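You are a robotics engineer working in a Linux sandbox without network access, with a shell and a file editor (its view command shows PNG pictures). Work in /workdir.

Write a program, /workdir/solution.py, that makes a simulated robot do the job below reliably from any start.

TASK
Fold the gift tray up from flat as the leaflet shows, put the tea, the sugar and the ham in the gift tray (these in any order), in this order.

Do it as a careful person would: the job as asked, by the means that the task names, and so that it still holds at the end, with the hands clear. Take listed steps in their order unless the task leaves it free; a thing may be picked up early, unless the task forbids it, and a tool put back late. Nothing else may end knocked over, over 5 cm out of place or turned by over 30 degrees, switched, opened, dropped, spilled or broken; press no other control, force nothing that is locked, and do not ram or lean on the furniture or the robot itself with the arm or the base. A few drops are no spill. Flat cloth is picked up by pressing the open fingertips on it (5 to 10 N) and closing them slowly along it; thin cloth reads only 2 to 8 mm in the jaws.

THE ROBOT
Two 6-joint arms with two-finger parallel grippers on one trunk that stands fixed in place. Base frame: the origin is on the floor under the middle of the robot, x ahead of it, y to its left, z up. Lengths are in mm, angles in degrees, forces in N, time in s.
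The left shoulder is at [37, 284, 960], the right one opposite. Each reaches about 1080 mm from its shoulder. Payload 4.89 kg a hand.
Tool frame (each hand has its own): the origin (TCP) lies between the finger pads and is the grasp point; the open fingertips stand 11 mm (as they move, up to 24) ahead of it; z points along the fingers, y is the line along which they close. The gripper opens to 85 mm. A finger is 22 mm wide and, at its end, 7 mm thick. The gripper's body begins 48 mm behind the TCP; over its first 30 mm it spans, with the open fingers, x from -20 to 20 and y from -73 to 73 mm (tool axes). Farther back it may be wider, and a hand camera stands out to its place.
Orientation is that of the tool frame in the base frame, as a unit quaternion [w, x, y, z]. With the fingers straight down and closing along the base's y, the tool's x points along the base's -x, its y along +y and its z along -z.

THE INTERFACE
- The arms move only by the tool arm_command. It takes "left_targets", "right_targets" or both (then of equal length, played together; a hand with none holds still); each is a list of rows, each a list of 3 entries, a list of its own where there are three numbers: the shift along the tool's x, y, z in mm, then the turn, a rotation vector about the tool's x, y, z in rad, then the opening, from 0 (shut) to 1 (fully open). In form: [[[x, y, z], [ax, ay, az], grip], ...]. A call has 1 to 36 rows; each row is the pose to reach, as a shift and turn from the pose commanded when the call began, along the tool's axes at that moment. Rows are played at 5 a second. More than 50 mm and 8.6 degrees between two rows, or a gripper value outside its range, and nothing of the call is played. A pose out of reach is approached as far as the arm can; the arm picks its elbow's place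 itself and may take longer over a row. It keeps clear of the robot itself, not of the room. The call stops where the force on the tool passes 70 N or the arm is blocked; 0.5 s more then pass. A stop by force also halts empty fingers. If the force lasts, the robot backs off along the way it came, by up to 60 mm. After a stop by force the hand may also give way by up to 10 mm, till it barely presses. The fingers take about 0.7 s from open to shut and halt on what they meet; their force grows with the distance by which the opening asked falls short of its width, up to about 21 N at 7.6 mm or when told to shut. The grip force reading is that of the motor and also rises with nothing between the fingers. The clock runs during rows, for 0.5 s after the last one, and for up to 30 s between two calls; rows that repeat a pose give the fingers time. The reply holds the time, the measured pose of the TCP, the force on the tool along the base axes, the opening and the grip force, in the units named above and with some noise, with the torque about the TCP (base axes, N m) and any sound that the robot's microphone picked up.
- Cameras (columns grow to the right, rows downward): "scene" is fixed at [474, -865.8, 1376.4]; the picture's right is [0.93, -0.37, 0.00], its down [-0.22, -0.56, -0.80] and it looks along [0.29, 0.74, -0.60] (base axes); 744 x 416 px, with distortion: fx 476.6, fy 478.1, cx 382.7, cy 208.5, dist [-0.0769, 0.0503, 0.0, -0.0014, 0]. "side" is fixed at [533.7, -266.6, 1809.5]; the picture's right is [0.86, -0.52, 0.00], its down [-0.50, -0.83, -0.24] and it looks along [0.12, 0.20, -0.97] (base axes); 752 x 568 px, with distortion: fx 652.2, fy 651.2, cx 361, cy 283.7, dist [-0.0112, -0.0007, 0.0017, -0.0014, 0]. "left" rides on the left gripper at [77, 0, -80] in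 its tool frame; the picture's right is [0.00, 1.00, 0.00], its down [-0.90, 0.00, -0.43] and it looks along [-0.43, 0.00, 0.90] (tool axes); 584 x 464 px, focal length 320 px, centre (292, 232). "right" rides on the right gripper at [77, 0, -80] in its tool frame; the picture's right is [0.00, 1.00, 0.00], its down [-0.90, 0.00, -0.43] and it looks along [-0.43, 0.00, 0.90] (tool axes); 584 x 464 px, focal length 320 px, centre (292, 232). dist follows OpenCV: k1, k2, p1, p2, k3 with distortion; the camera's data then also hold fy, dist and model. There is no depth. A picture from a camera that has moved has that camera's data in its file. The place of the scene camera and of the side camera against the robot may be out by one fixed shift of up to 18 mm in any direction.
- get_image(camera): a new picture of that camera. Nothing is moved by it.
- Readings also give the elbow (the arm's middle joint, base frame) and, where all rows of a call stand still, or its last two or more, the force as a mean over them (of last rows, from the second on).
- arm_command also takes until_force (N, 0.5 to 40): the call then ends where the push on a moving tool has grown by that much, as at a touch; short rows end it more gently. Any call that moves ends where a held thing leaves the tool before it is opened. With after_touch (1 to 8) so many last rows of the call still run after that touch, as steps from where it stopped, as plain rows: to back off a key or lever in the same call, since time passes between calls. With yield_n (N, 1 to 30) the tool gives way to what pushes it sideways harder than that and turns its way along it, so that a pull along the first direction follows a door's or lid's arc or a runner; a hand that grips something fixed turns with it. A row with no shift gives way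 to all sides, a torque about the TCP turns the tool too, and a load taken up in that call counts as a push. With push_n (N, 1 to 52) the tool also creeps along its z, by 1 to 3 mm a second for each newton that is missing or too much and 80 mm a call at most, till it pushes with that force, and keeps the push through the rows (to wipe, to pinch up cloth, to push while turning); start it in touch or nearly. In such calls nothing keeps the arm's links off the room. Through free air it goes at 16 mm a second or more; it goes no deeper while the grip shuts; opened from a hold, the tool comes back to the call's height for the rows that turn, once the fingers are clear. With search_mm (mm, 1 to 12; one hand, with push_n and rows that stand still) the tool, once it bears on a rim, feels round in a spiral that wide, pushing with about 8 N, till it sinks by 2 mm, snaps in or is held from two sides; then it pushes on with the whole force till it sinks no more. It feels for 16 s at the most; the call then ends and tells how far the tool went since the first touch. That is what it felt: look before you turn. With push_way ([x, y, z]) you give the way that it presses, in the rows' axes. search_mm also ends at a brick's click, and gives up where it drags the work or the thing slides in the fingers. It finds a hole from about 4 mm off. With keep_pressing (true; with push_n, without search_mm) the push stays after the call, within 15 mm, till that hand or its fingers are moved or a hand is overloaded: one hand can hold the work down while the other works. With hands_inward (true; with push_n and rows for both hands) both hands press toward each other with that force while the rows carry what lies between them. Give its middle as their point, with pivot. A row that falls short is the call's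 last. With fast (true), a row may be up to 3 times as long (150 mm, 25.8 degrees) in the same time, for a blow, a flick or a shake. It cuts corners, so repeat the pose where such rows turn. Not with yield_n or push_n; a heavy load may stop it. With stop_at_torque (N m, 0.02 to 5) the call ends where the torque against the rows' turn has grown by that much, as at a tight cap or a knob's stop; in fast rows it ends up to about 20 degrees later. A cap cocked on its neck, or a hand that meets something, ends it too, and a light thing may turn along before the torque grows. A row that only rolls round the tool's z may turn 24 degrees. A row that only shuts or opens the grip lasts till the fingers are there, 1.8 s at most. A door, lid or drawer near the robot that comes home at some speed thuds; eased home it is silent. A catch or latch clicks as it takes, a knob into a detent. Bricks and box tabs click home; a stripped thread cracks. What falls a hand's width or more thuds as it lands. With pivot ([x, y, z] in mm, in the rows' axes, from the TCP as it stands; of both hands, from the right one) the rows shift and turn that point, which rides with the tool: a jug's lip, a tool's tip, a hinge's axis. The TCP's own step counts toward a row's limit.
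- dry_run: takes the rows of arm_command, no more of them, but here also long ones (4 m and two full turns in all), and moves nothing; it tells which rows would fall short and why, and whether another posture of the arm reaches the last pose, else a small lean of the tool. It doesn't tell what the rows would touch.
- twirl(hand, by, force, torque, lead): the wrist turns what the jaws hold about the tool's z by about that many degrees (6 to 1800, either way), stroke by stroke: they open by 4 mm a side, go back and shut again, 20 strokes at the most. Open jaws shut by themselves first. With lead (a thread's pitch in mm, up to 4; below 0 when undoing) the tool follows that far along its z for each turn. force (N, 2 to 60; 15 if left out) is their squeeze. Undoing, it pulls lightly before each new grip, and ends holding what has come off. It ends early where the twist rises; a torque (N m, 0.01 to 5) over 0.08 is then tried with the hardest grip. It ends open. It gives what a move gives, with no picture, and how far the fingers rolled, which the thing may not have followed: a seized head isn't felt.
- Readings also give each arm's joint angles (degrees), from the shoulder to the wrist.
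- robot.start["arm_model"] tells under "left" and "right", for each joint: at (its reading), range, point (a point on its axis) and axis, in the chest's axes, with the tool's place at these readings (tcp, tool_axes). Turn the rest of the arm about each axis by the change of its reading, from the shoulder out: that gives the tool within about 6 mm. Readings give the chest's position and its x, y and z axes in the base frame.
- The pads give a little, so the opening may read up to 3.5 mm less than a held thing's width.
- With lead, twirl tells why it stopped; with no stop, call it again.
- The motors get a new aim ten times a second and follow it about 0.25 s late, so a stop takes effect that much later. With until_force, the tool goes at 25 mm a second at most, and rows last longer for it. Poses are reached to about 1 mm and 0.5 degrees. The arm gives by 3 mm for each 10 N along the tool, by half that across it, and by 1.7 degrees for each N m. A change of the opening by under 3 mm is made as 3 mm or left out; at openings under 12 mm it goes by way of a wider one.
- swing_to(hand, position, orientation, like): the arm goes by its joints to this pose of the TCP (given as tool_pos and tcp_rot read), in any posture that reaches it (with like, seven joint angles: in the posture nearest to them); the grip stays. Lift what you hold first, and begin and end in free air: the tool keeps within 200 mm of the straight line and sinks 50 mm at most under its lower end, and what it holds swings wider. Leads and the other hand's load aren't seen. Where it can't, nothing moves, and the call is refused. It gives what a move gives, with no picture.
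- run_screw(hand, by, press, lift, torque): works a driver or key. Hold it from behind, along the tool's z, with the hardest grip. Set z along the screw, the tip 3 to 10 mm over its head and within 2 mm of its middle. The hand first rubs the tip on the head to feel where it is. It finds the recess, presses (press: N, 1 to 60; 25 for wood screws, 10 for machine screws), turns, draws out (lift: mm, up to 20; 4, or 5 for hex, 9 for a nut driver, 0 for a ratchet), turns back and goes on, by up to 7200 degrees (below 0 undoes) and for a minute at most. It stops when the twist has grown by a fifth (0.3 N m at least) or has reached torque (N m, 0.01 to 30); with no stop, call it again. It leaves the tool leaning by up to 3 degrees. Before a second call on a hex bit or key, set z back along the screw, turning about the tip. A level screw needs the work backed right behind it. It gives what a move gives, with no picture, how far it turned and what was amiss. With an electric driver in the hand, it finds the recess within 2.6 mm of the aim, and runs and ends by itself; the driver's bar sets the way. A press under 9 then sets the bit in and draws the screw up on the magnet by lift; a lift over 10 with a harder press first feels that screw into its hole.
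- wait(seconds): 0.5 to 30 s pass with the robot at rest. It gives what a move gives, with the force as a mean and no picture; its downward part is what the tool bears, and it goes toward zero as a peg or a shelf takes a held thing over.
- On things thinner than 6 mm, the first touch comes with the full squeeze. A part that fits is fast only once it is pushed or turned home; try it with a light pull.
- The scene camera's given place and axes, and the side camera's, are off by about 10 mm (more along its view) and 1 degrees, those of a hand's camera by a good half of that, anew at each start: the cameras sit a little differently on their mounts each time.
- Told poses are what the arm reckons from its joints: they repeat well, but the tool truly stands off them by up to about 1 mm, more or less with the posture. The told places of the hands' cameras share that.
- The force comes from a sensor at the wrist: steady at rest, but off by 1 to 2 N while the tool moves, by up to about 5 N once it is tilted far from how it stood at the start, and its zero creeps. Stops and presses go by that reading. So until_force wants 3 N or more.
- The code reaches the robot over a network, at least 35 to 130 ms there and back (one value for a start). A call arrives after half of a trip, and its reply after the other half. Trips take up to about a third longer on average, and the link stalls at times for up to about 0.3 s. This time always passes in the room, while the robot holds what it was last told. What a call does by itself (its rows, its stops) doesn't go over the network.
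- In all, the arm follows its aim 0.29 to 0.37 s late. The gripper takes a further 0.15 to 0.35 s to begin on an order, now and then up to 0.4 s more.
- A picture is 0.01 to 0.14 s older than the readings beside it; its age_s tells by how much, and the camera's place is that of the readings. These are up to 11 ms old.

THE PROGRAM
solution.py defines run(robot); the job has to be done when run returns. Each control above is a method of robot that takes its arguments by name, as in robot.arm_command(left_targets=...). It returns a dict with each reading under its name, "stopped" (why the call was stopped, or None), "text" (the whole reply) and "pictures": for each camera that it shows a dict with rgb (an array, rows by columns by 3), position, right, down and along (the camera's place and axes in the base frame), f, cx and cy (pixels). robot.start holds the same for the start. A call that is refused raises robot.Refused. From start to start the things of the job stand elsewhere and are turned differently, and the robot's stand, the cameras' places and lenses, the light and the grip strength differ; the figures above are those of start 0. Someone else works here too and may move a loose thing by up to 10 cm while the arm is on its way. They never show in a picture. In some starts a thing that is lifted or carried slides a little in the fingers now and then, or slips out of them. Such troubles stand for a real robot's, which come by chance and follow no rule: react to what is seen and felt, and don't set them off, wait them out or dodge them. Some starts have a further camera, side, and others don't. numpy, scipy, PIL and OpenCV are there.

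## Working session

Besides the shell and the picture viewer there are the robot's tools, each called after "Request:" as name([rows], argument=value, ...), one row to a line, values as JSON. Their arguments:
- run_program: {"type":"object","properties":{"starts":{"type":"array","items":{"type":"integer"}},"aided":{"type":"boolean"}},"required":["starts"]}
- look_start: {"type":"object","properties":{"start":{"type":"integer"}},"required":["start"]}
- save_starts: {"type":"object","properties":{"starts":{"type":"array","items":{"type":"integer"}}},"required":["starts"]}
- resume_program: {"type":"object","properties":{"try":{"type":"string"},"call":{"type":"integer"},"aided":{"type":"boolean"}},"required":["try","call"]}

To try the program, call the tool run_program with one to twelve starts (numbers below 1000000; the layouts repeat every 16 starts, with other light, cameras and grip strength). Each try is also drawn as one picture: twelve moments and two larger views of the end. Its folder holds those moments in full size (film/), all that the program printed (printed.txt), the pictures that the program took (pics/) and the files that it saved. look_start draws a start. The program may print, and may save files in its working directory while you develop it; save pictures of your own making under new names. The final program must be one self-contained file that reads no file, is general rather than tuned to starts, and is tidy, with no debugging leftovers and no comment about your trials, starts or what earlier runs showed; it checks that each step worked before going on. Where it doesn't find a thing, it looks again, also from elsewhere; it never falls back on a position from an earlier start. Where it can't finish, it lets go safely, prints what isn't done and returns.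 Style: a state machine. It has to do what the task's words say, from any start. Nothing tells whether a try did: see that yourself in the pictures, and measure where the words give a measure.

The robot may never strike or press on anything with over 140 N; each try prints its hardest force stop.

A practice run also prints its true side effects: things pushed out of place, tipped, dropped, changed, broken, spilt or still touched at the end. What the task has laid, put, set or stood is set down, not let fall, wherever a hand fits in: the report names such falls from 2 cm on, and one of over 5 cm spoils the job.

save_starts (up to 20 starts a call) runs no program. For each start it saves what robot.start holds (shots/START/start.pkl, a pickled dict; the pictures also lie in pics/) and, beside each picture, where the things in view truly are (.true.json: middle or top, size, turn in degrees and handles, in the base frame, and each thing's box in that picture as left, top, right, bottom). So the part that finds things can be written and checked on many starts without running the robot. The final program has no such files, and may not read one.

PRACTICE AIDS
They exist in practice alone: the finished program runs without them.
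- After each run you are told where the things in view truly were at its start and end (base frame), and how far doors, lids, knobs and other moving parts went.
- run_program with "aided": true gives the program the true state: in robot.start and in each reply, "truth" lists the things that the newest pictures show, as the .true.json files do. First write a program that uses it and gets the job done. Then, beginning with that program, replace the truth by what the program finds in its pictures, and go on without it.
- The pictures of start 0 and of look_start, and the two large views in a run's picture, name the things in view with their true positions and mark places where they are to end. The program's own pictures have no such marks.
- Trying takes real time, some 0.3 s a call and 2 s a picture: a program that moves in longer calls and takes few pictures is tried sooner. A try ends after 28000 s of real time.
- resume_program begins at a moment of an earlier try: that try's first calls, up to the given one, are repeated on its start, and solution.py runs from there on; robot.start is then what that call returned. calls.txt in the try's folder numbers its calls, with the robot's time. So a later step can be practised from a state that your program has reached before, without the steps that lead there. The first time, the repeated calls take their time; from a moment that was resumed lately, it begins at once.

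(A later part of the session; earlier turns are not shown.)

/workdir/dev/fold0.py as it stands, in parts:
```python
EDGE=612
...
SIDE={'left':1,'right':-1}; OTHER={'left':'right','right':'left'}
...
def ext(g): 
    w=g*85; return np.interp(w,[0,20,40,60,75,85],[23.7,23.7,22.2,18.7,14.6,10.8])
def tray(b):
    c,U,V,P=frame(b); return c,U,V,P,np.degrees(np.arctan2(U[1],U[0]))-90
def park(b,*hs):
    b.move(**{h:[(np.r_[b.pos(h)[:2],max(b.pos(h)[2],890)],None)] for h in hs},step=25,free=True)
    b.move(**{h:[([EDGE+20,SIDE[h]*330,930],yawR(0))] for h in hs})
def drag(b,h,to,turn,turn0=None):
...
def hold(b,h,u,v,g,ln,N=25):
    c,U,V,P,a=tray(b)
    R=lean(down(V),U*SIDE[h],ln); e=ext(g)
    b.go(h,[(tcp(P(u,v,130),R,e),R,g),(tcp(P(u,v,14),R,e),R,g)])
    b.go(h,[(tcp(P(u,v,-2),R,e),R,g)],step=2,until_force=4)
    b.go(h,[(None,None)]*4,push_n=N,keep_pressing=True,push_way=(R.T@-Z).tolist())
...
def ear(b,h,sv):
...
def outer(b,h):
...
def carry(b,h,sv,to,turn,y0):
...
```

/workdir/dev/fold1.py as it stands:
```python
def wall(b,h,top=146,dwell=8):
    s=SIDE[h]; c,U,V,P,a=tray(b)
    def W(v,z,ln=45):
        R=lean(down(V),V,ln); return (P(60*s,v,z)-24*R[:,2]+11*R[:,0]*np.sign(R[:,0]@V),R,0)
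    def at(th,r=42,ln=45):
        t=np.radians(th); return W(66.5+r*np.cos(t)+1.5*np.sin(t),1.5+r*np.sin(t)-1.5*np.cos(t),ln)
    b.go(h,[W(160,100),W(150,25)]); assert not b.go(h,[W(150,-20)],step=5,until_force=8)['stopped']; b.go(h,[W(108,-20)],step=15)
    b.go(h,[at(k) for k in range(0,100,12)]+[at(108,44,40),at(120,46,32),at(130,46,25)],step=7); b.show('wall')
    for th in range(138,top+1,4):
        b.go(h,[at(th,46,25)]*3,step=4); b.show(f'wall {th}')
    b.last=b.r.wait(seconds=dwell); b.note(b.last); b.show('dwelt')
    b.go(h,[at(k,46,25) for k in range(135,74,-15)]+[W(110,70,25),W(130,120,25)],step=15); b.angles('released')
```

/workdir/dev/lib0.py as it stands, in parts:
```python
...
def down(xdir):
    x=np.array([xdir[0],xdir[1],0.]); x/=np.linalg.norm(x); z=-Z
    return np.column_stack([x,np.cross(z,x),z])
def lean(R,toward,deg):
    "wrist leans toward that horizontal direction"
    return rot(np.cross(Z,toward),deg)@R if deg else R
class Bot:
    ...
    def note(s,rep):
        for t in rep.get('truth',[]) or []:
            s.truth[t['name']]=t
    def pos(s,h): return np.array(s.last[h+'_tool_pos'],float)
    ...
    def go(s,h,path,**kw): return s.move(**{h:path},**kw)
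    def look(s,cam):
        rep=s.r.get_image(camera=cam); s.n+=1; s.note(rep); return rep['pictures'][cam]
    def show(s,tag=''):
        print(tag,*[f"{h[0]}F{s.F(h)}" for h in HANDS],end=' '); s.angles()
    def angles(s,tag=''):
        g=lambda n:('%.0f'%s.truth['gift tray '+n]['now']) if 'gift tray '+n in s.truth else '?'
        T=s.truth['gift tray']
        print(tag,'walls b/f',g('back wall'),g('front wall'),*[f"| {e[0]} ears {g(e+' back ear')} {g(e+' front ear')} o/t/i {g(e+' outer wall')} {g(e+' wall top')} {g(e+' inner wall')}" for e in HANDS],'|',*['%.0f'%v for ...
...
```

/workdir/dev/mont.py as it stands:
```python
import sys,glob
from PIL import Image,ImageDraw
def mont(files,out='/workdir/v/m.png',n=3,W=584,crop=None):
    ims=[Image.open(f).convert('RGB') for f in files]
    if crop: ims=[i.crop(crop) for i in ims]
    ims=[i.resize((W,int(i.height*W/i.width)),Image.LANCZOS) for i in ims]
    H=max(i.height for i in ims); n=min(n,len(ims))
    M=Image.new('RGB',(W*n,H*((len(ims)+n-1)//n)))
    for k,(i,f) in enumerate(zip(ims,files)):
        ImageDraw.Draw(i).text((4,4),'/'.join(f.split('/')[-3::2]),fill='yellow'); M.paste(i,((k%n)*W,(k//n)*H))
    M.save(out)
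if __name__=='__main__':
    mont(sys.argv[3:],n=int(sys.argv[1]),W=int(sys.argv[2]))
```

Request:
resume_program(try="015_start7", call=74, aided=true)

```text
start 7: the program ran to its end; ended at 299 s after 53 calls; force stops 0; side effects: gift is still touched; picture: runs/016_start7/film.png
truly, at the start (base frame, mm): gift tray middle [773.0, 26.0, 741.0], turned -101.0 degrees; tea middle [889.0, 367.0, 750.0], turned 179.0 degrees; gift tray inside top [777.0, 25.0, 743.0], turned -101.0 degrees; sugar middle [723.0, -334.0, 750.0], turned 2.0 degrees; ham middle [810.0, -284.0, 751.0], turned -43.0 degrees; gift tray left front ear middle [707.0, 175.0, 741.0], turned to 0.0 degrees (shut 90.0, open 0.0); gift tray right front ear middle [656.0, -89.0, 741.0], turned to 0.0 degrees (shut 90.0, open 0.0); gift tray front wall middle [680.0, 44.0, 741.0], turned to 0.0 degrees (shut 90.0, open 0.0); gift tray left inner wall middle [810.0, 220.0, 741.0], turned to 0.0 degrees (shut 90.0, open 0.0); gift tray left wall top middle [804.0, 190.0, 741.0], turned to 0.0 degrees (shut 90.0, open 0.0); gift tray left outer wall middle [798.0, 159.0, 741.0], turned to 0.0 degrees (shut 90.0, open 0.0); gift tray right inner wall middle [736.0, -168.0, 741.0], turned to 0.0 degrees (shut 90.0, open 0.0); gift tray right wall top middle [741.0, -138.0, 741.0], turned to 0.0 degrees (shut 90.0, open 0.0); gift tray right outer wall middle [747.0, -108.0, 741.0], turned to 0.0 degrees (shut 90.0, open 0.0); gift tray left back ear middle [889.0, 141.0, 741.0], turned to 0.0 degrees (shut 90.0, open 0.0); gift tray right back ear middle [839.0, -124.0, 741.0], turned to 0.0 degrees (shut 90.0, open 0.0)
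truly, at the end (base frame, mm): gift tray middle [742.0, 0.0, 741.0], turned 90.0 degrees; tea middle [889.0, 367.0, 750.0], turned 179.0 degrees; gift tray inside top [738.0, 0.0, 743.0], turned 90.0 degrees; sugar middle [723.0, -334.0, 750.0], turned 2.0 degrees; ham middle [810.0, -284.0, 751.0], turned -43.0 degrees; gift tray left front ear middle [783.0, -110.0, 770.0], turned to 81.2 degrees (shut 90.0, open 0.0); gift tray left back ear middle [700.0, -111.0, 773.0], turned to 79.2 degrees (shut 90.0, open 0.0); gift tray left outer wall middle [743.0, -129.0, 760.0], turned to 43.2 degrees (shut 90.0, open 0.0); gift tray front wall middle [811.0, 0.0, 769.0], turned to 84.7 degrees (shut 90.0, open 0.0); gift tray back wall middle [671.0, -1.0, 769.0], turned to 79.0 degrees (shut 90.0, open 0.0); gift tray left wall top middle [743.0, -151.0, 782.0], turned to 1.3 degrees (shut 90.0, open 0.0); gift tray left inner wall middle [743.0, -173.0, 803.0], turned to 1.3 degrees (shut 90.0, open 0.0); gift tray right front ear middle [782.0, 109.0, 770.0], turned to 80.5 degrees (shut 90.0, open 0.0); gift tray right back ear middle [699.0, 110.0, 773.0], turned to 79.5 degrees (shut 90.0, open 0.0); gift tray right outer wall middle [742.0, 129.0, 760.0], turned to 41.5 degrees (shut 90.0, open 0.0); gift tray right wall top middle [742.0, 152.0, 780.0], turned to 1.2 degrees (shut 90.0, open 0.0)
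truly, parts that move: gift tray left front ear turns from 90 (shut) to 0 (open) degrees: 0 at the start, -14.9 to 150.5 on the way, 81.2 at the end; gift tray right front ear turns from 90 (shut) to 0 (open) degrees: 0 at the start, -14.9 to 151.7 on the way, 80.5 at the end; gift tray front wall turns from 90 (shut) to 0 (open) degrees: 0 at the start, 0 to 141.8 on the way, 84.7 at the end; gift tray left inner wall turns from 90 (shut) to 0 (open) degrees: 0 at the start, 0 to 9.6 on the way, 1.3 at the end; gift tray left wall top turns from 90 (shut) to 0 (open) degrees: 0 at the start, 0 to 11.6 on the way, 1.3 at the end; gift tray left outer wall turns from 90 (shut) to 0 (open) degrees: 0 at the start, 0 to 90.8 on the way, 43.2 at the end; gift tray right inner wall turns from 90 (shut) to 0 (open) degrees: 0 at the start, 0 to 9.3 on the way, 1.3 at the end; gift tray right wall top turns from 90 (shut) to 0 (open) degrees: 0 at the start, 0 to 11.2 on the way, 1.2 at the end
 rF[-0.7  0.4  1.3]  walls b/f 79 90 | l ears 79 81 o/t/i 0 0 0 | r ears 80 79 o/t/i 0 0 0 | 707 1 741 89.0  
2.8
turned lF[ 0.1 -0.4 -0.3] rF[ 0.2 -0.3  0.1]  walls b/f 79 89 | l ears 79 81 o/t/i 0 0 0 | r ears 80 79 o/t/i -0 0 0 | 697 0 742 125.0  
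after carry walls b/f 79 85 | l ears 79 81 o/t/i -0 0 0 | r ears 80 79 o/t/i -0 0 0 | 696 0 742 125.0  
outer lF[-0.8  0.7 -1.5] rF[-7.1 -2.6 24.7]  walls b/f 79 85 | l ears 79 81 o/t/i 0 0 0 | r ears 80 79 o/t/i 26 8 7 | 697 0 741 125.0  
outer lF[-1.2  1.4 -1. ] rF[-6.9 -2.7 24.8]  walls b/f 79 82 | l ears 79 81 o/t/i 0 0 0 | r ears 80 82 o/t/i 54 8 7 | 697 0 741 125.0  
outer lF[-1.2  1.4 -1.1] rF[-6.7 -2.5 24.6]  walls b/f 79 81 | l ears 79 81 o/t/i 0 0 0 | r ears 86 86 o/t/i 74 7 6 | 697 0 741 125.0  
outer lF[-1.6  2.3 -0.1] rF[-6.8 -2.5 24.8]  walls b/f 79 81 | l ears 79 81 o/t/i 0 0 0 | r ears 92 93 o/t/i 91 11 9 | 697 0 741 125.0  
released walls b/f 79 81 | l ears 79 81 o/t/i 0 0 0 | r ears 80 79 o/t/i 45 11 1 | 697 0 741 125.0  
gripped lF[-0.1 -0.1  0.3] rF[-0.1  0.7  0. ]  walls b/f 79 90 | l ears 79 81 o/t/i 0 0 0 | r ears 80 86 o/t/i 43 1 1 | 703 4 742 125.0  
2.8
turned lF[-0.1 -0.1 -0.3] rF[-0.3  0.5  0. ]  walls b/f 79 90 | l ears 79 81 o/t/i 0 0 0 | r ears 80 86 o/t/i 43 1 1 | 696 0 742 55.0  
after carry walls b/f 79 85 | l ears 79 81 o/t/i 0 0 0 | r ears 80 81 o/t/i 43 1 1 | 696 0 741 55.0  
outer lF[-6.2  2.9 24.2] rF[-1.1 -0.6 -2.6]  walls b/f 79 85 | l ears 79 81 o/t/i 25 8 7 | r ears 80 81 o/t/i 43 1 1 | 696 0 741 55.0  
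outer lF[-6.1  2.9 24.5] rF[-0.9 -0.1 -3.3]  walls b/f 79 83 | l ears 80 83 o/t/i 54 8 7 | r ears 80 79 o/t/i 43 1 1 | 696 0 741 55.0  
outer lF[-5.9  3.  24.5] rF[-0.9 -0.6 -2.8]  walls b/f 79 82 | l ears 86 86 o/t/i 74 7 6 | r ears 80 79 o/t/i 43 1 1 | 696 0 741 55.0  
outer lF[-5.7  2.8 24.4] rF[-1.4 -1.3 -1.9]  walls b/f 79 82 | l ears 92 93 o/t/i 91 12 10 | r ears 80 79 o/t/i 43 1 1 | 696 0 741 55.0  
released walls b/f 79 82 | l ears 79 81 o/t/i 45 12 1 | r ears 80 79 o/t/i 43 1 1 | 697 0 741 55.0  
gripped lF[ 0.  -0.1  0.7] rF[-0.2  0.2  0.1]  walls b/f 79 90 | l ears 79 86 o/t/i 44 1 1 | r ears 80 86 o/t/i 42 1 1 | 703 -5 742 55.0  
2.8
turned lF[0.5 0.2 0. ] rF[ 0.   0.4 -0.1]  walls b/f 79 90 | l ears 79 86 o/t/i 43 1 1 | r ears 80 86 o/t/i 42 1 1 | 743 0 742 90.0  
after carry walls b/f 79 85 | l ears 79 81 o/t/i 43 1 1 | r ears 80 80 o/t/i 42 1 1 | 742 0 741 90.0  
 walls b/f 79 85 | l ears 79 81 o/t/i 43 1 1 | r ears 80 80 o/t/i 42 1 1 | 742 0 741 90.0
```

```bash
cd /workdir/dev; tail -2 ../runs/016_start7/calls.txt | cut -c1-150; cat > e15.py <<'EOF'
def roll(b,h):
    s=SIDE[h]; c,U,V,P,a=tray(b); R=down(V); o=OTHER[h]
    def Q(u,z,w):   # inner finger's pad plane at u, tip height z, opening w
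        return (P(s*(u+w/2),0,z+ext(w/85)),R,w/85)
    w=70
    b.go(h,[Q(235,150,w),Q(235,55,w)])
    b.go(h,[Q(108+117*np.cos(t)+12,117*np.sin(t)-15,w) for t in np.radians([40,50,60,70,80,90])],step=10); b.show('up')
    for ang in (115,145,160,175):
        t=np.radians(ang); b.go(h,[Q(100+40*np.cos(t)+5+2*np.sin(t),58+40*np.sin(t)-2*np.cos(t),w)]*2,step=6); b.show(f'over {ang}')
    for u,z,w in ((65,55,65),(66,47,55),(70,40,48),(75,33,40),(82,27,30),(89,22,22),(95,18,14),(99,18,0)):
        b.go(h,[Q(u,z,w)]*3,step=4); b.show(f'down {u} {z} w{b.last[h+"_width"]}')
        if u==75: b.look(h)
    b.look(h)
    b.go(h,[Q(90,18,30)]*3); b.show('opened')
    b.go(h,[Q(90,130,30)],step=20,free=True); b.show('up'); b.look(h)
def run(robot):
    b=Bot(robot); b.look('side')
    roll(b,'left'); b.look('side'); b.look('scene'); b.angles()
EOF
cat lib0.py fold0.py fold1.py e15.py > ../solution.py
```

```text
126 297.8 s arm_command
127 299.3 s arm_command
```

Request:
resume_program(try="016_start7", call=127, aided=true)

```text
start 7: the program ran to its end; ended at 330 s after 22 calls; force stops 0; side effects: gift is still touched; picture: runs/017_start7/film.png
truly, at the start (base frame, mm): gift tray middle [773.0, 26.0, 741.0], turned -101.0 degrees; tea middle [889.0, 367.0, 750.0], turned 179.0 degrees; gift tray inside top [777.0, 25.0, 743.0], turned -101.0 degrees; sugar middle [723.0, -334.0, 750.0], turned 2.0 degrees; ham middle [810.0, -284.0, 751.0], turned -43.0 degrees; gift tray left front ear middle [707.0, 175.0, 741.0], turned to 0.0 degrees (shut 90.0, open 0.0); gift tray right front ear middle [656.0, -89.0, 741.0], turned to 0.0 degrees (shut 90.0, open 0.0); gift tray front wall middle [680.0, 44.0, 741.0], turned to 0.0 degrees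 (shut 90.0, open 0.0); gift tray left inner wall middle [810.0, 220.0, 741.0], turned to 0.0 degrees (shut 90.0, open 0.0); gift tray left wall top middle [804.0, 190.0, 741.0], turned to 0.0 degrees (shut 90.0, open 0.0); gift tray left outer wall middle [798.0, 159.0, 741.0], turned to 0.0 degrees (shut 90.0, open 0.0); gift tray right inner wall middle [736.0, -168.0, 741.0], turned to 0.0 degrees (shut 90.0, open 0.0); gift tray right wall top middle [741.0, -138.0, 741.0], turned to 0.0 degrees (shut 90.0, open 0.0); gift tray right outer wall middle [747.0, -108.0, 741.0], turned to 0.0 degrees (shut 90.0, open 0.0); gift tray left back ear middle [889.0, 141.0, 741.0], turned to 0.0 degrees (shut 90.0, open 0.0); gift tray right back ear middle [839.0, -124.0, 741.0], turned to 0.0 degrees (shut 90.0, open 0.0)
truly, at the end (base frame, mm): gift tray middle [743.0, -1.0, 741.0], turned 90.0 degrees; tea middle [889.0, 367.0, 750.0], turned 179.0 degrees; gift tray inside top [739.0, -1.0, 743.0], turned 90.0 degrees; sugar middle [723.0, -334.0, 750.0], turned 2.0 degrees; ham middle [810.0, -284.0, 751.0], turned -43.0 degrees; gift tray left front ear middle [784.0, -110.0, 771.0], turned to 81.2 degrees (shut 90.0, open 0.0); gift tray left back ear middle [703.0, -111.0, 771.0], turned to 79.6 degrees (shut 90.0, open 0.0); gift tray left outer wall middle [744.0, -129.0, 760.0], turned to 42.7 degrees (shut 90.0, open 0.0); gift tray front wall middle [813.0, 0.0, 769.0], turned to 83.4 degrees (shut 90.0, open 0.0); gift tray back wall middle [674.0, -1.0, 769.0], turned to 83.5 degrees (shut 90.0, open 0.0); gift tray right inner wall middle [743.0, 118.0, 805.0], turned to 62.0 degrees (shut 90.0, open 0.0); gift tray left wall top middle [744.0, -152.0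, 781.0], turned to 1.3 degrees (shut 90.0, open 0.0); gift tray right wall top middle [743.0, 141.0, 788.0], turned to 35.9 degrees (shut 90.0, open 0.0); gift tray left inner wall middle [744.0, -173.0, 803.0], turned to 1.3 degrees (shut 90.0, open 0.0); gift tray right front ear middle [783.0, 108.0, 771.0], turned to 82.3 degrees (shut 90.0, open 0.0); gift tray right back ear middle [702.0, 108.0, 771.0], turned to 82.3 degrees (shut 90.0, open 0.0)
truly, parts that move: gift tray left front ear turns from 90 (shut) to 0 (open) degrees: 0 at the start, 0 to 92.6 on the way, 81.2 at the end; gift tray right front ear turns from 90 (shut) to 0 (open) degrees: 0 at the start, 0 to 106.5 on the way, 82.3 at the end; gift tray front wall turns from 90 (shut) to 0 (open) degrees: 0 at the start, 0 to 89.8 on the way, 83.4 at the end; gift tray left inner wall turns from 90 (shut) to 0 (open) degrees: 0 at the start, 0 to 9.6 on the way, 1.3 at the end; gift tray left wall top turns from 90 (shut) to 0 (open) degrees: 0 at the start, 0 to 11.6 on the way, 1.3 at the end; gift tray left outer wall turns from 90 (shut) to 0 (open) degrees: 0 at the start, 0 to 90.8 on the way, 42.7 at the end; gift tray right inner wall turns from 90 (shut) to 0 (open) degrees: 0 at the start, 0 to 114.3 on the way, 62 at the end; gift tray right wall top turns from 90 (shut) to 0 (open) degrees: 0 at the start, 0 to 67.3 on the way, 35.9 at the end
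up lF[-0.6  1.1  0.2] rF[-7.7 -2.2 26.1]  walls b/f 79 82 | l ears 79 81 o/t/i 43 1 1 | r ears 89 89 o/t/i 88 4 4 | 742 0 741 90.0  
over 115 lF[0.5 2.4 0.2] rF[-7.3 -1.8 25.9]  walls b/f 79 81 | l ears 79 81 o/t/i 43 1 1 | r ears 102 106 o/t/i 92 15 13 | 743 0 741 90.0  
over 145 lF[-1.   2.3  1.1] rF[-7.1 -2.1 25.7]  walls b/f 79 81 | l ears 79 81 o/t/i 43 1 1 | r ears 102 106 o/t/i 92 37 13 | 743 0 741 90.0  
over 160 lF[-0.4  0.6  1.9] rF[-6.9 -1.9 25.5]  walls b/f 79 81 | l ears 79 81 o/t/i 43 1 1 | r ears 100 104 o/t/i 92 51 13 | 743 0 741 90.0  
over 175 lF[1.2 1.  2.6] rF[-6.9 -2.1 25.6]  walls b/f 80 81 | l ears 79 81 o/t/i 43 1 1 | r ears 100 102 o/t/i 92 65 13 | 743 0 741 90.0  
down 65 55 w66.8 lF[0. 0. 4.] rF[-6.7 -1.7 25.5]  walls b/f 80 81 | l ears 79 81 o/t/i 43 1 1 | r ears 100 97 o/t/i 91 67 23 | 743 0 741 90.0  
down 66 47 w56.8 lF[ 0.8 -0.4  4.1] rF[-6.6 -1.8 25.6]  walls b/f 80 81 | l ears 79 81 o/t/i 43 1 1 | r ears 96 93 o/t/i 90 62 46 | 743 0 741 90.0  
down 70 40 w49.2 lF[ 0.2 -0.1  3.7] rF[-6.4 -1.8 25.5]  walls b/f 81 81 | l ears 79 81 o/t/i 43 1 1 | r ears 90 90 o/t/i 88 65 58 | 743 0 741 90.0  
down 75 33 w40.0 lF[ 0.2 -0.5  2. ] rF[-6.7 -1.9 25.8]  walls b/f 82 82 | l ears 79 81 o/t/i 43 1 1 | r ears 89 89 o/t/i 87 64 70 | 743 0 741 90.0  
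down 82 27 w30.4 lF[-0.1 -1.   2.7] rF[-6.7 -1.7 25.5]  walls b/f 82 82 | l ears 79 81 o/t/i 43 1 1 | r ears 89 89 o/t/i 88 64 84 | 743 0 741 90.0  
down 89 22 w20.4 lF[-0.8  0.3  3.2] rF[-6.3 -1.6 25.5]  walls b/f 82 82 | l ears 79 81 o/t/i 43 1 1 | r ears 89 89 o/t/i 89 63 99 | 743 0 741 90.0  
down 95 18 w15.2 lF[-0.3  1.3  4.6] rF[-6.  -1.7 25.4]  walls b/f 83 83 | l ears 79 81 o/t/i 43 1 1 | r ears 90 90 o/t/i 89 65 106 | 743 0 741 90.0  
down 99 18 w9.2 lF[-0.5 12.2  3.9] rF[-5.2 -3.3 25. ]  walls b/f 84 84 | l ears 80 81 o/t/i 43 1 1 | r ears 90 90 o/t/i 90 66 114 | 743 -1 741 90.0  
opened lF[-0.2 -2.2 -0.6] rF[-5.6 -2.8 25.5]  walls b/f 84 84 | l ears 80 81 o/t/i 43 1 1 | r ears 89 89 o/t/i 89 60 106 | 743 -1 741 90.0  
up lF[-0.1  0.1 -0.3] rF[-5.2 -2.6 25.2]  walls b/f 84 83 | l ears 80 81 o/t/i 43 1 1 | r ears 82 82 o/t/i 89 36 62 | 743 -1 741 90.0  
 walls b/f 84 83 | l ears 80 81 o/t/i 43 1 1 | r ears 82 82 o/t/i 89 36 62 | 743 -1 741 90.0
```

```bash
cd /workdir; python3 dev/mont.py 3 500 runs/017_start7/pics/*left.png; cat runs/017_start7/calls.txt | tail -9
```

```text
141 322.6 s arm_command
142 324.2 s arm_command
143 326.2 s arm_command
144 326.2 s get_image
145 327.6 s arm_command
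146 329.6 s arm_command
147 329.6 s get_image
148 329.7 s get_image
149 329.7 s get_image
```

View /workdir/v/m.png

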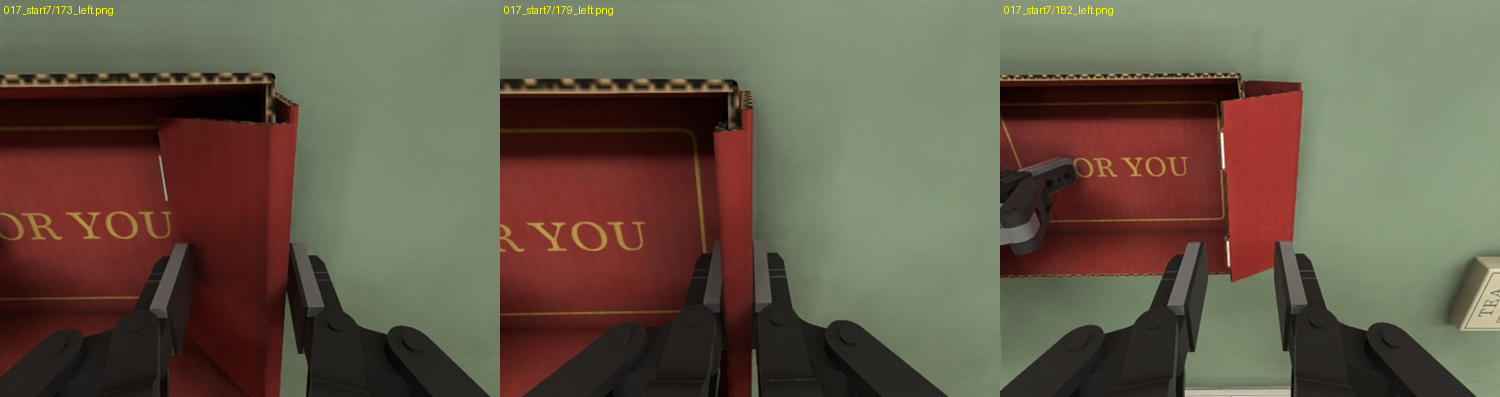

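```bash
cd /workdir/dev; cat > e16.py <<'EOF'
def run(robot):
    b=Bot(robot); b.look('side'); h='left'
    s=SIDE[h]; c,U,V,P,a=tray(b); R=down(V)
    b.go(h,[(P(104.5,0,18+23.7),R,15/85)]*2); b.show('centred')
    b.go(h,[(None,None,0)]*3); b.show('pinch'); print(b.last[h+'_width'])
    for z in (16,14,12,10,8):
        b.go(h,[(P(104.5,0,z+23.7),R,0)]*3); b.show(f'z{z}'); print(b.pos(h), b.last[h+'_width'])
    print(b.last['text'])
    b.go(h,[(None,None,.35)]*3); b.show('opened')
    b.go(h,[(P(104.5,0,150),R)],step=20,free=True); b.show('up'); b.look(h)
EOF
cat lib0.py fold0.py fold1.py e16.py > ../solution.py
```

```text
(no output)
```

Request:
resume_program(try="017_start7", call=142, aided=true)

```text
start 7: the program ran to its end; ended at 339 s after 11 calls; force stops 0; side effects: gift is still touched; picture: runs/018_start7/film.png
truly, at the start (base frame, mm): gift tray middle [773.0, 26.0, 741.0], turned -101.0 degrees; tea middle [889.0, 367.0, 750.0], turned 179.0 degrees; gift tray inside top [777.0, 25.0, 743.0], turned -101.0 degrees; sugar middle [723.0, -334.0, 750.0], turned 2.0 degrees; ham middle [810.0, -284.0, 751.0], turned -43.0 degrees; gift tray left front ear middle [707.0, 175.0, 741.0], turned to 0.0 degrees (shut 90.0, open 0.0); gift tray right front ear middle [656.0, -89.0, 741.0], turned to 0.0 degrees (shut 90.0, open 0.0); gift tray front wall middle [680.0, 44.0, 741.0], turned to 0.0 degrees (shut 90.0, open 0.0); gift tray left inner wall middle [810.0, 220.0, 741.0], turned to 0.0 degrees (shut 90.0, open 0.0); gift tray left wall top middle [804.0, 190.0, 741.0], turned to 0.0 degrees (shut 90.0, open 0.0); gift tray left outer wall middle [798.0, 159.0, 741.0], turned to 0.0 degrees (shut 90.0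, open 0.0); gift tray right inner wall middle [736.0, -168.0, 741.0], turned to 0.0 degrees (shut 90.0, open 0.0); gift tray right wall top middle [741.0, -138.0, 741.0], turned to 0.0 degrees (shut 90.0, open 0.0); gift tray right outer wall middle [747.0, -108.0, 741.0], turned to 0.0 degrees (shut 90.0, open 0.0); gift tray left back ear middle [889.0, 141.0, 741.0], turned to 0.0 degrees (shut 90.0, open 0.0); gift tray right back ear middle [839.0, -124.0, 741.0], turned to 0.0 degrees (shut 90.0, open 0.0)
truly, at the end (base frame, mm): gift tray middle [743.0, 0.0, 741.0], turned 90.0 degrees; tea middle [889.0, 367.0, 750.0], turned 179.0 degrees; gift tray inside top [739.0, 0.0, 743.0], turned 90.0 degrees; sugar middle [723.0, -334.0, 750.0], turned 2.0 degrees; ham middle [810.0, -284.0, 751.0], turned -43.0 degrees; gift tray left front ear middle [784.0, -110.0, 771.0], turned to 81.2 degrees (shut 90.0, open 0.0); gift tray left back ear middle [703.0, -111.0, 771.0], turned to 79.4 degrees (shut 90.0, open 0.0); gift tray left outer wall middle [744.0, -129.0, 760.0], turned to 42.2 degrees (shut 90.0, open 0.0); gift tray front wall middle [813.0, 0.0, 769.0], turned to 83.4 degrees (shut 90.0, open 0.0); gift tray right inner wall middle [742.0, 117.0, 803.0], turned to 68.2 degrees (shut 90.0, open 0.0); gift tray back wall middle [673.0, -1.0, 769.0], turned to 83.5 degrees (shut 90.0, open 0.0); gift tray left wall top middle [744.0, -152.0, 781.0], turned to 1.3 degrees (shut 90.0, open 0.0); gift tray right wall top middle [742.0, 142.0, 788.0], turned to 36.1 degrees (shut 90.0, open 0.0); gift tray right front ear middle [783.0, 109.0, 771.0], turned to 82.3 degrees (shut 90.0, open 0.0); gift tray right back ear middle [702.0, 108.0, 771.0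], turned to 82.3 degrees (shut 90.0, open 0.0); gift tray right outer wall middle [742.0, 125.0, 763.0], turned to 52.2 degrees (shut 90.0, open 0.0)
truly, parts that move: gift tray left front ear turns from 90 (shut) to 0 (open) degrees: 0 at the start, 0 to 81.2 on the way, 81.2 at the end; gift tray right front ear turns from 90 (shut) to 0 (open) degrees: 0 at the start, 0 to 106.5 on the way, 82.3 at the end; gift tray front wall turns from 90 (shut) to 0 (open) degrees: 0 at the start, 0 to 84.7 on the way, 83.4 at the end; gift tray left inner wall turns from 90 (shut) to 0 (open) degrees: 0 at the start, 0 to 1.3 on the way, 1.3 at the end; gift tray left wall top turns from 90 (shut) to 0 (open) degrees: 0 at the start, 0 to 1.3 on the way, 1.3 at the end; gift tray left outer wall turns from 90 (shut) to 0 (open) degrees: 0 at the start, 0 to 43.2 on the way, 42.2 at the end; gift tray right inner wall turns from 90 (shut) to 0 (open) degrees: 0 at the start, 0 to 114.7 on the way, 68.2 at the end; gift tray right wall top turns from 90 (shut) to 0 (open) degrees: 0 at the start, 0 to 67.3 on the way, 36.1 at the end
centred lF[ 0.6 -3.   1.5] rF[-6.4 -1.8 25.6]  walls b/f 83 83 | l ears 79 81 o/t/i 43 1 ? | r ears 90 90 o/t/i 90 65 109 | 743 0 741 90.0  
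pinch lF[1.4 1.6 0.2] rF[-6.6 -1.7 25.7]  walls b/f 83 83 | l ears 79 81 o/t/i 42 1 ? | r ears 90 90 o/t/i 90 66 114 | 743 0 741 90.0  
9.2
z16 lF[1.9 0.1 1.3] rF[-5.6 -1.5 24.9]  walls b/f 83 84 | l ears 79 81 o/t/i 42 1 ? | r ears 90 90 o/t/i 90 65 114 | 743 0 741 90.0  
[742.9 104.8 779.3] 9.2
z14 lF[-0.3  1.2  7.7] rF[-5.8 -1.8 25.1]  walls b/f 84 84 | l ears 79 81 o/t/i 42 1 ? | r ears 90 90 o/t/i 90 65 115 | 743 0 741 90.0  
[742.9 104.8 779.2] 9.2
z12 lF[0.2 3.3 9.5] rF[-5.5 -1.6 24.6]  walls b/f 84 84 | l ears 79 81 o/t/i 42 1 ? | r ears 90 90 o/t/i 90 65 115 | 743 0 741 90.0  
[742.8 104.8 779.1] 9.2
z10 lF[-2.7  1.9 14.7] rF[-4.8 -1.4 24.4]  walls b/f 84 84 | l ears 79 81 o/t/i 42 1 ? | r ears 90 90 o/t/i 90 65 115 | 743 0 741 90.0  
[742.9 104.8 778.9] 9.2
z8 lF[-2.9  4.4 20.7] rF[-4.9 -1.8 24.8]  walls b/f 84 84 | l ears 79 81 o/t/i 42 1 ? | r ears 90 90 o/t/i 90 65 115 | 743 0 741 90.0  
[742.9 104.7 778.8] 9.2
t: 333.8
left_tool_pos: [742.9, 104.7, 778.8]
left_tcp_rot: [0.002, -0.002, 1.0, 0.002]
left_ft_force: [-2.9, 4.4, 20.7]
left_mean force: [-2.81, 4.33, 19.25]
left_ft_torque: [0.19, 0.49, 0.08]
left_width: 9.2
left_gripper_force: 35.9
left_joint angles: [14.6, 48.4, 0.0, 76.1, 124.6, 90.2, 14.7]
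left_elbow: [365.9, 333.0, 1241.9]
right_tool_pos: [744.0, -51.0, 765.9]
right_tcp_rot: [0.001, 0.0, 0.991, 0.134]
right_ft_force: [-4.9, -1.8, 24.8]
right_mean force: [-4.74, -1.57, 24.49]
right_still pressing with: 25
right_ft_torque: [0.12, 0.1, 0.03]
right_width: 0.0
right_gripper_force: 28.7
right_joint angles: [13.7, 50.3, 0.0, 77.4, 131.5, 75.0, 14.2]
right_elbow: [375.9, -336.1, 1231.0]
left joints allow a turn about the tool's z of: [190.0, -160.0]
chest position: [-1.1, -0.0, 959.9]
chest axes: [[1.0, 0.0, 0.0013], [0.0, 1.0, 0.0], [-0.0013, 0.0, 1.0]]
opened lF[ 0.7 -1.9 -0.5] rF[-5.9 -1.7 25.6]  walls b/f 84 84 | l ears 79 81 o/t/i 42 1 ? | r ears 89 89 o/t/i 89 58 107 | 743 0 741 90.0  
up lF[ 0.2  0.  -0.5] rF[-5.6 -1.5 25.3]  walls b/f 84 83 | l ears 79 81 o/t/i 42 1 ? | r ears 82 82 o/t/i 52 36 68 | 743 0 741 90.0
```

```bash
cd /workdir/dev; cat > fold1.py <<'EOF'
def wall(b,h,top=152,dwell=8):
    s=SIDE[h]; c,U,V,P,a=tray(b)
    def W(v,z,ln=45):
        R=lean(down(V),V,ln); return (P(60*s,v,z)-24*R[:,2]+11*R[:,0],R,0)
    def at(th,r=42,ln=45):
        t=np.radians(th); return W(66.5+r*np.cos(t)+1.5*np.sin(t),1.5+r*np.sin(t)-1.5*np.cos(t),ln)
    def felt():
        R=b.R(h); p=b.pos(h)+24*R[:,2]-11*R[:,0]-c
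        return np.degrees(np.arctan2(p[2]-1.5,p@V-66.5))
    b.go(h,[W(160,100),W(150,25)]); assert not b.go(h,[W(150,-20)],step=5,until_force=8)['stopped']; b.go(h,[W(108,-20)],step=15)
    b.go(h,[at(k) for k in range(0,100,12)]+[at(108,44,38),at(120,46,30),at(130,47,22),at(140,47,18),at(150,47,18)],step=7); b.show(f'wall felt {felt():.0f}')
    for th in range(154,185,4):
        b.go(h,[at(th,47,18)]*3,step=4); b.show(f'wall {th} felt {felt():.0f}')
        if max(b.truth['gift tray back wall']['now'],b.truth['gift tray front wall']['now'])>top-1: break
    b.last=b.r.wait(seconds=dwell); b.note(b.last); b.show('dwelt')
    b.go(h,[at(k,47,20) for k in range(150,74,-15)]+[W(110,70,25),W(130,120,25)],step=15); b.angles('released')
def roll(b,h):
    s=SIDE[h]; c,U,V,P,a=tray(b); R=down(V); o=OTHER[h]
    def Q(u,z,w):   # inner finger's pad plane at u, tip height z, opening w
        return (P(s*(u+w/2),0,z+ext(w/85)),R,w/85)
    w=70
    b.go(h,[Q(235,150,w),Q(235,55,w)])
    b.go(h,[Q(108+117*np.cos(t)+12,117*np.sin(t)-15,w) for t in np.radians([40,50,60,70,80,90])],step=10); b.show('up')
    for ang in (115,145,160,175):
        t=np.radians(ang); b.go(h,[Q(100+40*np.cos(t)+5+2*np.sin(t),58+40*np.sin(t)-2*np.cos(t),w)]*2,step=6); b.show(f'over {ang}')
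    for u,z,w in ((65,55,65),(66,47,55),(70,40,48),(75,33,40),(82,27,30),(89,22,23),(95,18,17),(98,18,13),(104.5,18,0)):
        b.go(h,[Q(u,z,w)]*3,step=4); b.show(f'down {u} {z} w{b.last[h+"_width"]}')
    b.go(h,[Q(92,18,25)]*3); b.show('opened')
    b.go(h,[Q(92,130,25)],step=20,free=True); b.show('up'); b.look(h)
EOF
cat > e17.py <<'EOF'
def run(robot):
    b=Bot(robot); c,U,V,P,a=tray(b)
    park(b,'left','right')
    drag(b,'right',[EDGE+85,-50],-a)
    hold(b,'right',-45,-20,0,15); wall(b,'left'); park(b,'left','right')
    c,U,V,P,a=tray(b)
    carry(b,'right',1,[EDGE+85,0],180-a,-90)
    hold(b,'right',-45,-5,0,15); wall(b,'left'); park(b,'left','right'); b.look('side'); b.look('scene')
    for h in ('left','right'):
        hold(b,OTHER[h],-45*SIDE[h],0,0,15)
        ear(b,h,1); ear(b,h,-1); park(b,'left','right')
    b.look('side'); b.look('scene')
    c,U,V,P,a=tray(b)
    carry(b,'right',-1,[EDGE+85,0],35-a,-90); hold(b,'right',-35,-10,0,15); outer(b,'left'); park(b,'left','right')
    c,U,V,P,a=tray(b)
    carry(b,'left',-1,[EDGE+85,0],-35-a,90); hold(b,'left',35,-10,0,15); outer(b,'right'); park(b,'left','right')
    c,U,V,P,a=tray(b)
    carry(b,'left',-1,[EDGE+130,0],-a,90); park(b,'left','right')
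    b.look('side'); hold(b,'right',-45,0,0,15); b.angles()
    roll(b,'left'); b.look('side'); b.look('scene'); b.angles()
EOF
cat lib0.py fold0.py fold1.py e17.py > ../solution.py
```

```text
(no output)
```

Request:
run_program(starts=[7], aided=true)

```text
start 7: the program ran to its end; ended at 330 s after 143 calls; force stops 0; side effects: gift is still touched; picture: runs/019_start7/film.png
truly, at the start (base frame, mm): gift tray middle [773.0, 26.0, 741.0], turned -101.0 degrees; tea middle [889.0, 367.0, 750.0], turned 179.0 degrees; gift tray inside top [777.0, 25.0, 743.0], turned -101.0 degrees; sugar middle [723.0, -334.0, 750.0], turned 2.0 degrees; ham middle [810.0, -284.0, 751.0], turned -43.0 degrees; gift tray left front ear middle [707.0, 175.0, 741.0], turned to 0.0 degrees (shut 90.0, open 0.0); gift tray right front ear middle [656.0, -89.0, 741.0], turned to 0.0 degrees (shut 90.0, open 0.0); gift tray front wall middle [680.0, 44.0, 741.0], turned to 0.0 degrees (shut 90.0, open 0.0); gift tray left inner wall middle [810.0, 220.0, 741.0], turned to 0.0 degrees (shut 90.0, open 0.0); gift tray left wall top middle [804.0, 190.0, 741.0], turned to 0.0 degrees (shut 90.0, open 0.0); gift tray left outer wall middle [798.0, 159.0, 741.0], turned to 0.0 degrees (shut 90.0, open 0.0); gift tray right inner wall middle [736.0, -168.0, 741.0], turned to 0.0 degrees (shut 90.0, open 0.0); gift tray right wall top middle [741.0, -138.0, 741.0], turned to 0.0 degrees (shut 90.0, open 0.0); gift tray right outer wall middle [747.0, -108.0, 741.0], turned to 0.0 degrees (shut 90.0, open 0.0); gift tray left back ear middle [889.0, 141.0, 741.0], turned to 0.0 degrees (shut 90.0, open 0.0); gift tray right back ear middle [839.0, -124.0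, 741.0], turned to 0.0 degrees (shut 90.0, open 0.0)
truly, at the end (base frame, mm): gift tray middle [743.0, 0.0, 741.0], turned 90.0 degrees; tea middle [889.0, 367.0, 750.0], turned 179.0 degrees; gift tray inside top [739.0, 0.0, 743.0], turned 90.0 degrees; sugar middle [723.0, -334.0, 750.0], turned 2.0 degrees; ham middle [810.0, -284.0, 751.0], turned -43.0 degrees; gift tray left front ear middle [780.0, -107.0, 768.0], turned to 85.5 degrees (shut 90.0, open 0.0); gift tray left back ear middle [704.0, -109.0, 770.0], turned to 82.3 degrees (shut 90.0, open 0.0); gift tray left outer wall middle [742.0, -129.0, 760.0], turned to 42.0 degrees (shut 90.0, open 0.0); gift tray front wall middle [810.0, 0.0, 769.0], turned to 89.1 degrees (shut 90.0, open 0.0); gift tray back wall middle [674.0, 0.0, 769.0], turned to 86.2 degrees (shut 90.0, open 0.0); gift tray right inner wall middle [743.0, 117.0, 805.0], turned to 41.1 degrees (shut 90.0, open 0.0); gift tray left wall top middle [742.0, -152.0, 781.0], turned to 1.3 degrees (shut 90.0, open 0.0); gift tray right wall top middle [743.0, 141.0, 788.0], turned to 57.0 degrees (shut 90.0, open 0.0); gift tray left inner wall middle [742.0, -174.0, 802.0], turned to 1.3 degrees (shut 90.0, open 0.0); gift tray right back ear middle [704.0, 108.0, 770.0], turned to 84.3 degrees (shut 90.0, open 0.0); gift tray right front ear middle [780.0, 106.0, 768.0], turned to 86.6 degrees (shut 90.0, open 0.0)
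truly, parts that move: gift tray left front ear turns from 90 (shut) to 0 (open) degrees: 0 at the start, -56.2 to 157 on the way, 85.5 at the end; gift tray right front ear turns from 90 (shut) to 0 (open) degrees: 0 at the start, -56.2 to 150.3 on the way, 86.6 at the end; gift tray front wall turns from 90 (shut) to 0 (open) degrees: 0 at the start, 0 to 154 on the way, 89.1 at the end; gift tray left inner wall turns from 90 (shut) to 0 (open) degrees: 0 at the start, 0 to 10.6 on the way, 1.3 at the end; gift tray left wall top turns from 90 (shut) to 0 (open) degrees: 0 at the start, 0 to 12.9 on the way, 1.3 at the end; gift tray left outer wall turns from 90 (shut) to 0 (open) degrees: 0 at the start, 0 to 90.5 on the way, 42 at the end; gift tray right inner wall turns from 90 (shut) to 0 (open) degrees: 0 at the start, 0 to 75.9 on the way, 41.1 at the end; gift tray right wall top turns from 90 (shut) to 0 (open) degrees: 0 at the start, 0 to 98.9 on the way, 57 at the end
0.0  
 walls b/f 83 90 | l ears 79 86 o/t/i 43 1 1 | r ears 82 86 o/t/i 42 1 1 | 742 -1 741 90.0  
up lF[-0.4  0.8 -0.1] rF[-7.7 -2.1 26.2]  walls b/f 83 89 | l ears 79 86 o/t/i 43 1 1 | r ears 89 89 o/t/i 88 4 4 | 742 -1 741 90.0  
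over 115 lF[0.5 2.2 0.1] rF[-7.4 -1.9 26.1]  walls b/f 83 89 | l ears 79 86 o/t/i 43 1 1 | r ears 90 90 o/t/i 90 19 13 | 742 -1 741 90.0  
over 145 lF[0.1 2.1 1.3] rF[-7.  -1.8 25.8]  walls b/f 83 89 | l ears 79 86 o/t/i 43 1 1 | r ears 90 90 o/t/i 90 41 13 | 742 -1 741 90.0  
over 160 lF[1.6 0.9 2.4] rF[-7.1 -1.9 25.9]  walls b/f 83 89 | l ears 79 86 o/t/i 43 1 1 | r ears 90 90 o/t/i 90 54 13 | 742 -1 741 90.0  
over 175 lF[0.3 1.3 2.2] rF[-7.  -1.8 26. ]  walls b/f 84 89 | l ears 80 86 o/t/i 42 1 1 | r ears 90 90 o/t/i 90 68 13 | 742 -1 741 90.0  
down 65 55 w66.0 lF[0.9 0.7 2.1] rF[-7.  -1.7 25.7]  walls b/f 84 89 | l ears 80 86 o/t/i 42 1 1 | r ears 90 90 o/t/i 90 80 12 | 742 -1 741 90.0  
down 66 47 w55.6 lF[-0.1  0.4  2.6] rF[-6.7 -1.7 25.9]  walls b/f 85 89 | l ears 81 86 o/t/i 42 1 1 | r ears 92 90 o/t/i 90 92 12 | 742 -1 741 90.0  
down 70 40 w48.4 lF[-0.6  0.1  4.2] rF[-6.7 -1.7 25.7]  walls b/f 86 89 | l ears 82 86 o/t/i 42 1 1 | r ears 90 90 o/t/i 89 99 18 | 742 0 741 90.0  
down 75 33 w40.4 lF[ 0.3 -0.3  3.4] rF[-6.7 -1.8 25.7]  walls b/f 86 89 | l ears 82 86 o/t/i 42 1 1 | r ears 90 90 o/t/i 89 99 30 | 742 0 741 90.0  
down 82 27 w30.0 lF[-0.3 -1.3  3.5] rF[-6.5 -1.6 25.8]  walls b/f 86 89 | l ears 82 86 o/t/i 42 1 1 | r ears 90 90 o/t/i 89 99 45 | 742 0 741 90.0  
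down 89 22 w23.2 lF[ 0.2 -1.9  2.9] rF[-6.5 -1.5 25.6]  walls b/f 86 89 | l ears 82 86 o/t/i 42 1 1 | r ears 90 90 o/t/i 89 98 60 | 742 0 741 90.0  
down 95 18 w21.6 lF[-0.3 -7.3  9.2] rF[-5.9 -1.4 25.5]  walls b/f 86 89 | l ears 82 86 o/t/i 42 1 1 | r ears 90 90 o/t/i 89 97 63 | 743 0 741 90.0  
down 98 18 w20.8 lF[-1.8 -8.6  9.1] rF[-5.9 -1.1 25.4]  walls b/f 86 89 | l ears 82 86 o/t/i 42 1 1 | r ears 90 90 o/t/i 89 94 67 | 743 0 741 90.0  
down 104.5 18 w19.6 lF[-1.6 -7.4  8.4] rF[-5.7 -1.1 25.3]  walls b/f 86 89 | l ears 82 86 o/t/i 42 1 1 | r ears 90 90 o/t/i 89 89 75 | 743 0 741 90.0  
opened lF[ 0.  -2.7  2.4] rF[-6.1 -1.1 25.7]  walls b/f 86 89 | l ears 82 86 o/t/i 42 1 1 | r ears 90 90 o/t/i 89 88 76 | 743 0 741 90.0  
up lF[ 0.4 -0.1 -0.3] rF[-5.7 -1.  25.2]  walls b/f 86 89 | l ears 82 86 o/t/i 42 1 1 | r ears 84 87 o/t/i 89 57 41 | 743 0 741 90.0  
 walls b/f 86 89 | l ears 82 86 o/t/i 42 1 1 | r ears 84 87 o/t/i 89 57 41 | 743 0 741 90.0
```

```bash
cd /workdir; grep -E "^(wall|dwelt|released)" runs/019_start7/printed.txt | cut -c1-130 | head -32
```

```text
wall felt 141 lF[-6.5 -0.6  7.1] rF[-0.5 -0.5 24.3]  walls b/f 0 138 | l ears 0 -6 o/t/i -0 0 0 | r ears 0 -6 o/t/i 0 -0 -0 | 703 
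wall 154 felt 145 lF[-6.1 -1.1  8.1] rF[-0.2 -0.5 24.2]  walls b/f 0 142 | l ears 0 -15 o/t/i 0 0 0 | r ears 0 -15 o/t/i 0 -0 -0 |
wall 158 felt 148 lF[-6.2  0.5 10.5] rF[-0.2 -0.5 24. ]  walls b/f 0 145 | l ears 0 -23 o/t/i 0 0 0 | r ears 0 -23 o/t/i 0 -0 -0 |
wall 162 felt 150 lF[-6.6  0.8 12.2] rF[ 0.1 -0.3 23.8]  walls b/f 0 148 | l ears 0 -30 o/t/i 0 0 0 | r ears 0 -30 o/t/i 0 -0 -0 |
wall 166 felt 154 lF[-4.7  0.  11.5] rF[ 0.2 -0.2 24. ]  walls b/f 0 152 | l ears 0 -47 o/t/i 0 0 0 | r ears 0 -47 o/t/i 0 -0 -0 |
dwelt lF[-2.  -1.3  9. ] rF[ 0.  -0.2 24.2]  walls b/f 0 154 | l ears 0 -56 o/t/i 0 0 -0 | r ears 0 -56 o/t/i 0 -0 -0 | 703 -39 74
released walls b/f 0 92 | l ears 0 -30 o/t/i 0 0 -0 | r ears 0 -30 o/t/i 0 -0 -0 | 703 -39 741 -95.0  
wall felt 140 lF[-7.5  0.4  6. ] rF[-1.7  2.1 25. ]  walls b/f 139 90 | l ears -8 -30 o/t/i 0 0 0 | r ears -8 -30 o/t/i -0 0 0 | 7
wall 154 felt 144 lF[-7.1  0.5  7.5] rF[-1.6  2.  25.1]  walls b/f 142 90 | l ears -16 -30 o/t/i 0 0 0 | r ears -16 -30 o/t/i -0 0
wall 158 felt 146 lF[-6.9  0.8  9.2] rF[-1.3  2.2 25. ]  walls b/f 145 90 | l ears -24 -30 o/t/i 0 0 0 | r ears -24 -30 o/t/i 0 0 
wall 162 felt 149 lF[-6.7  1.3 12.1] rF[-1.2  2.  24.9]  walls b/f 148 90 | l ears -32 -30 o/t/i 0 0 0 | r ears -32 -30 o/t/i 0 0 
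wall 166 felt 154 lF[-3.6  0.8 10.7] rF[-1.3  2.  25.1]  walls b/f 153 90 | l ears -50 -30 o/t/i 0 0 0 | r ears -50 -30 o/t/i 0 0 
dwelt lF[-1.8  0.1  8.6] rF[-1.4  1.9 25.1]  walls b/f 154 90 | l ears -57 -30 o/t/i 0 0 0 | r ears -57 -30 o/t/i 0 0 0 | 700 2 74
released walls b/f 92 90 | l ears -30 -30 o/t/i 0 0 0 | r ears -30 -30 o/t/i -0 0 0 | 700 2 741 89.0  
released walls b/f 82 90 | l ears -30 -30 o/t/i 0 0 0 | r ears 82 -30 o/t/i -0 0 0 | 701 1 741 89.0  
released walls b/f 82 83 | l ears -30 -30 o/t/i 0 0 0 | r ears 82 78 o/t/i -0 0 0 | 701 1 741 89.0  
released walls b/f 84 83 | l ears 79 -30 o/t/i 0 0 0 | r ears 82 78 o/t/i 0 0 0 | 701 1 741 89.0  
released walls b/f 84 82 | l ears 79 82 o/t/i -0 0 0 | r ears 82 78 o/t/i 0 0 0 | 701 1 741 89.0  
released walls b/f 84 84 | l ears 79 82 o/t/i 0 0 0 | r ears 82 81 o/t/i 45 11 1 | 700 0 741 125.0  
released walls b/f 83 86 | l ears 80 83 o/t/i 45 13 1 | r ears 82 82 o/t/i 43 1 1 | 697 0 741 55.0  
```

```bash
cd /workdir/dev; tail -14 ../runs/019_start7/calls.txt | cut -c1-150; cat > e18.py <<'EOF'
def run(robot):
    b=Bot(robot); b.look('side'); h='left'
    s=SIDE[h]; c,U,V,P,a=tray(b); R=down(V)
    def Q(u,z,w): return (P(s*(u+w/2),0,z+ext(w/85)),R,w/85)
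    b.show('begin')
    for u,z,w in ((84,20,28),(88,16,24),(91,17,20),(95,19,16),(98,21,12),(98,19,12),(98,17,12),(98,15,12),(98,13,12),(104.5,13,0)):
        b.go(h,[Q(u,z,w)]*3,step=4); b.show(f'down {u} {z} w{b.last[h+"_width"]} {b.pos(h)[1:]}')
    b.go(h,[Q(92,18,25)]*3); b.show('opened')
    b.go(h,[Q(92,130,25)],step=20,free=True); b.show('up'); b.look(h)
EOF
cat lib0.py fold0.py fold1.py e18.py > ../solution.py
```

```text
130 313.2 s arm_command
131 314.7 s arm_command
132 316.3 s arm_command
133 317.8 s arm_command
134 319.3 s arm_command
135 320.9 s arm_command
136 322.4 s arm_command
137 324.4 s arm_command
138 325.8 s arm_command
139 328.2 s arm_command
140 330.1 s arm_command
141 330.2 s get_image
142 330.2 s get_image
143 330.3 s get_image
```

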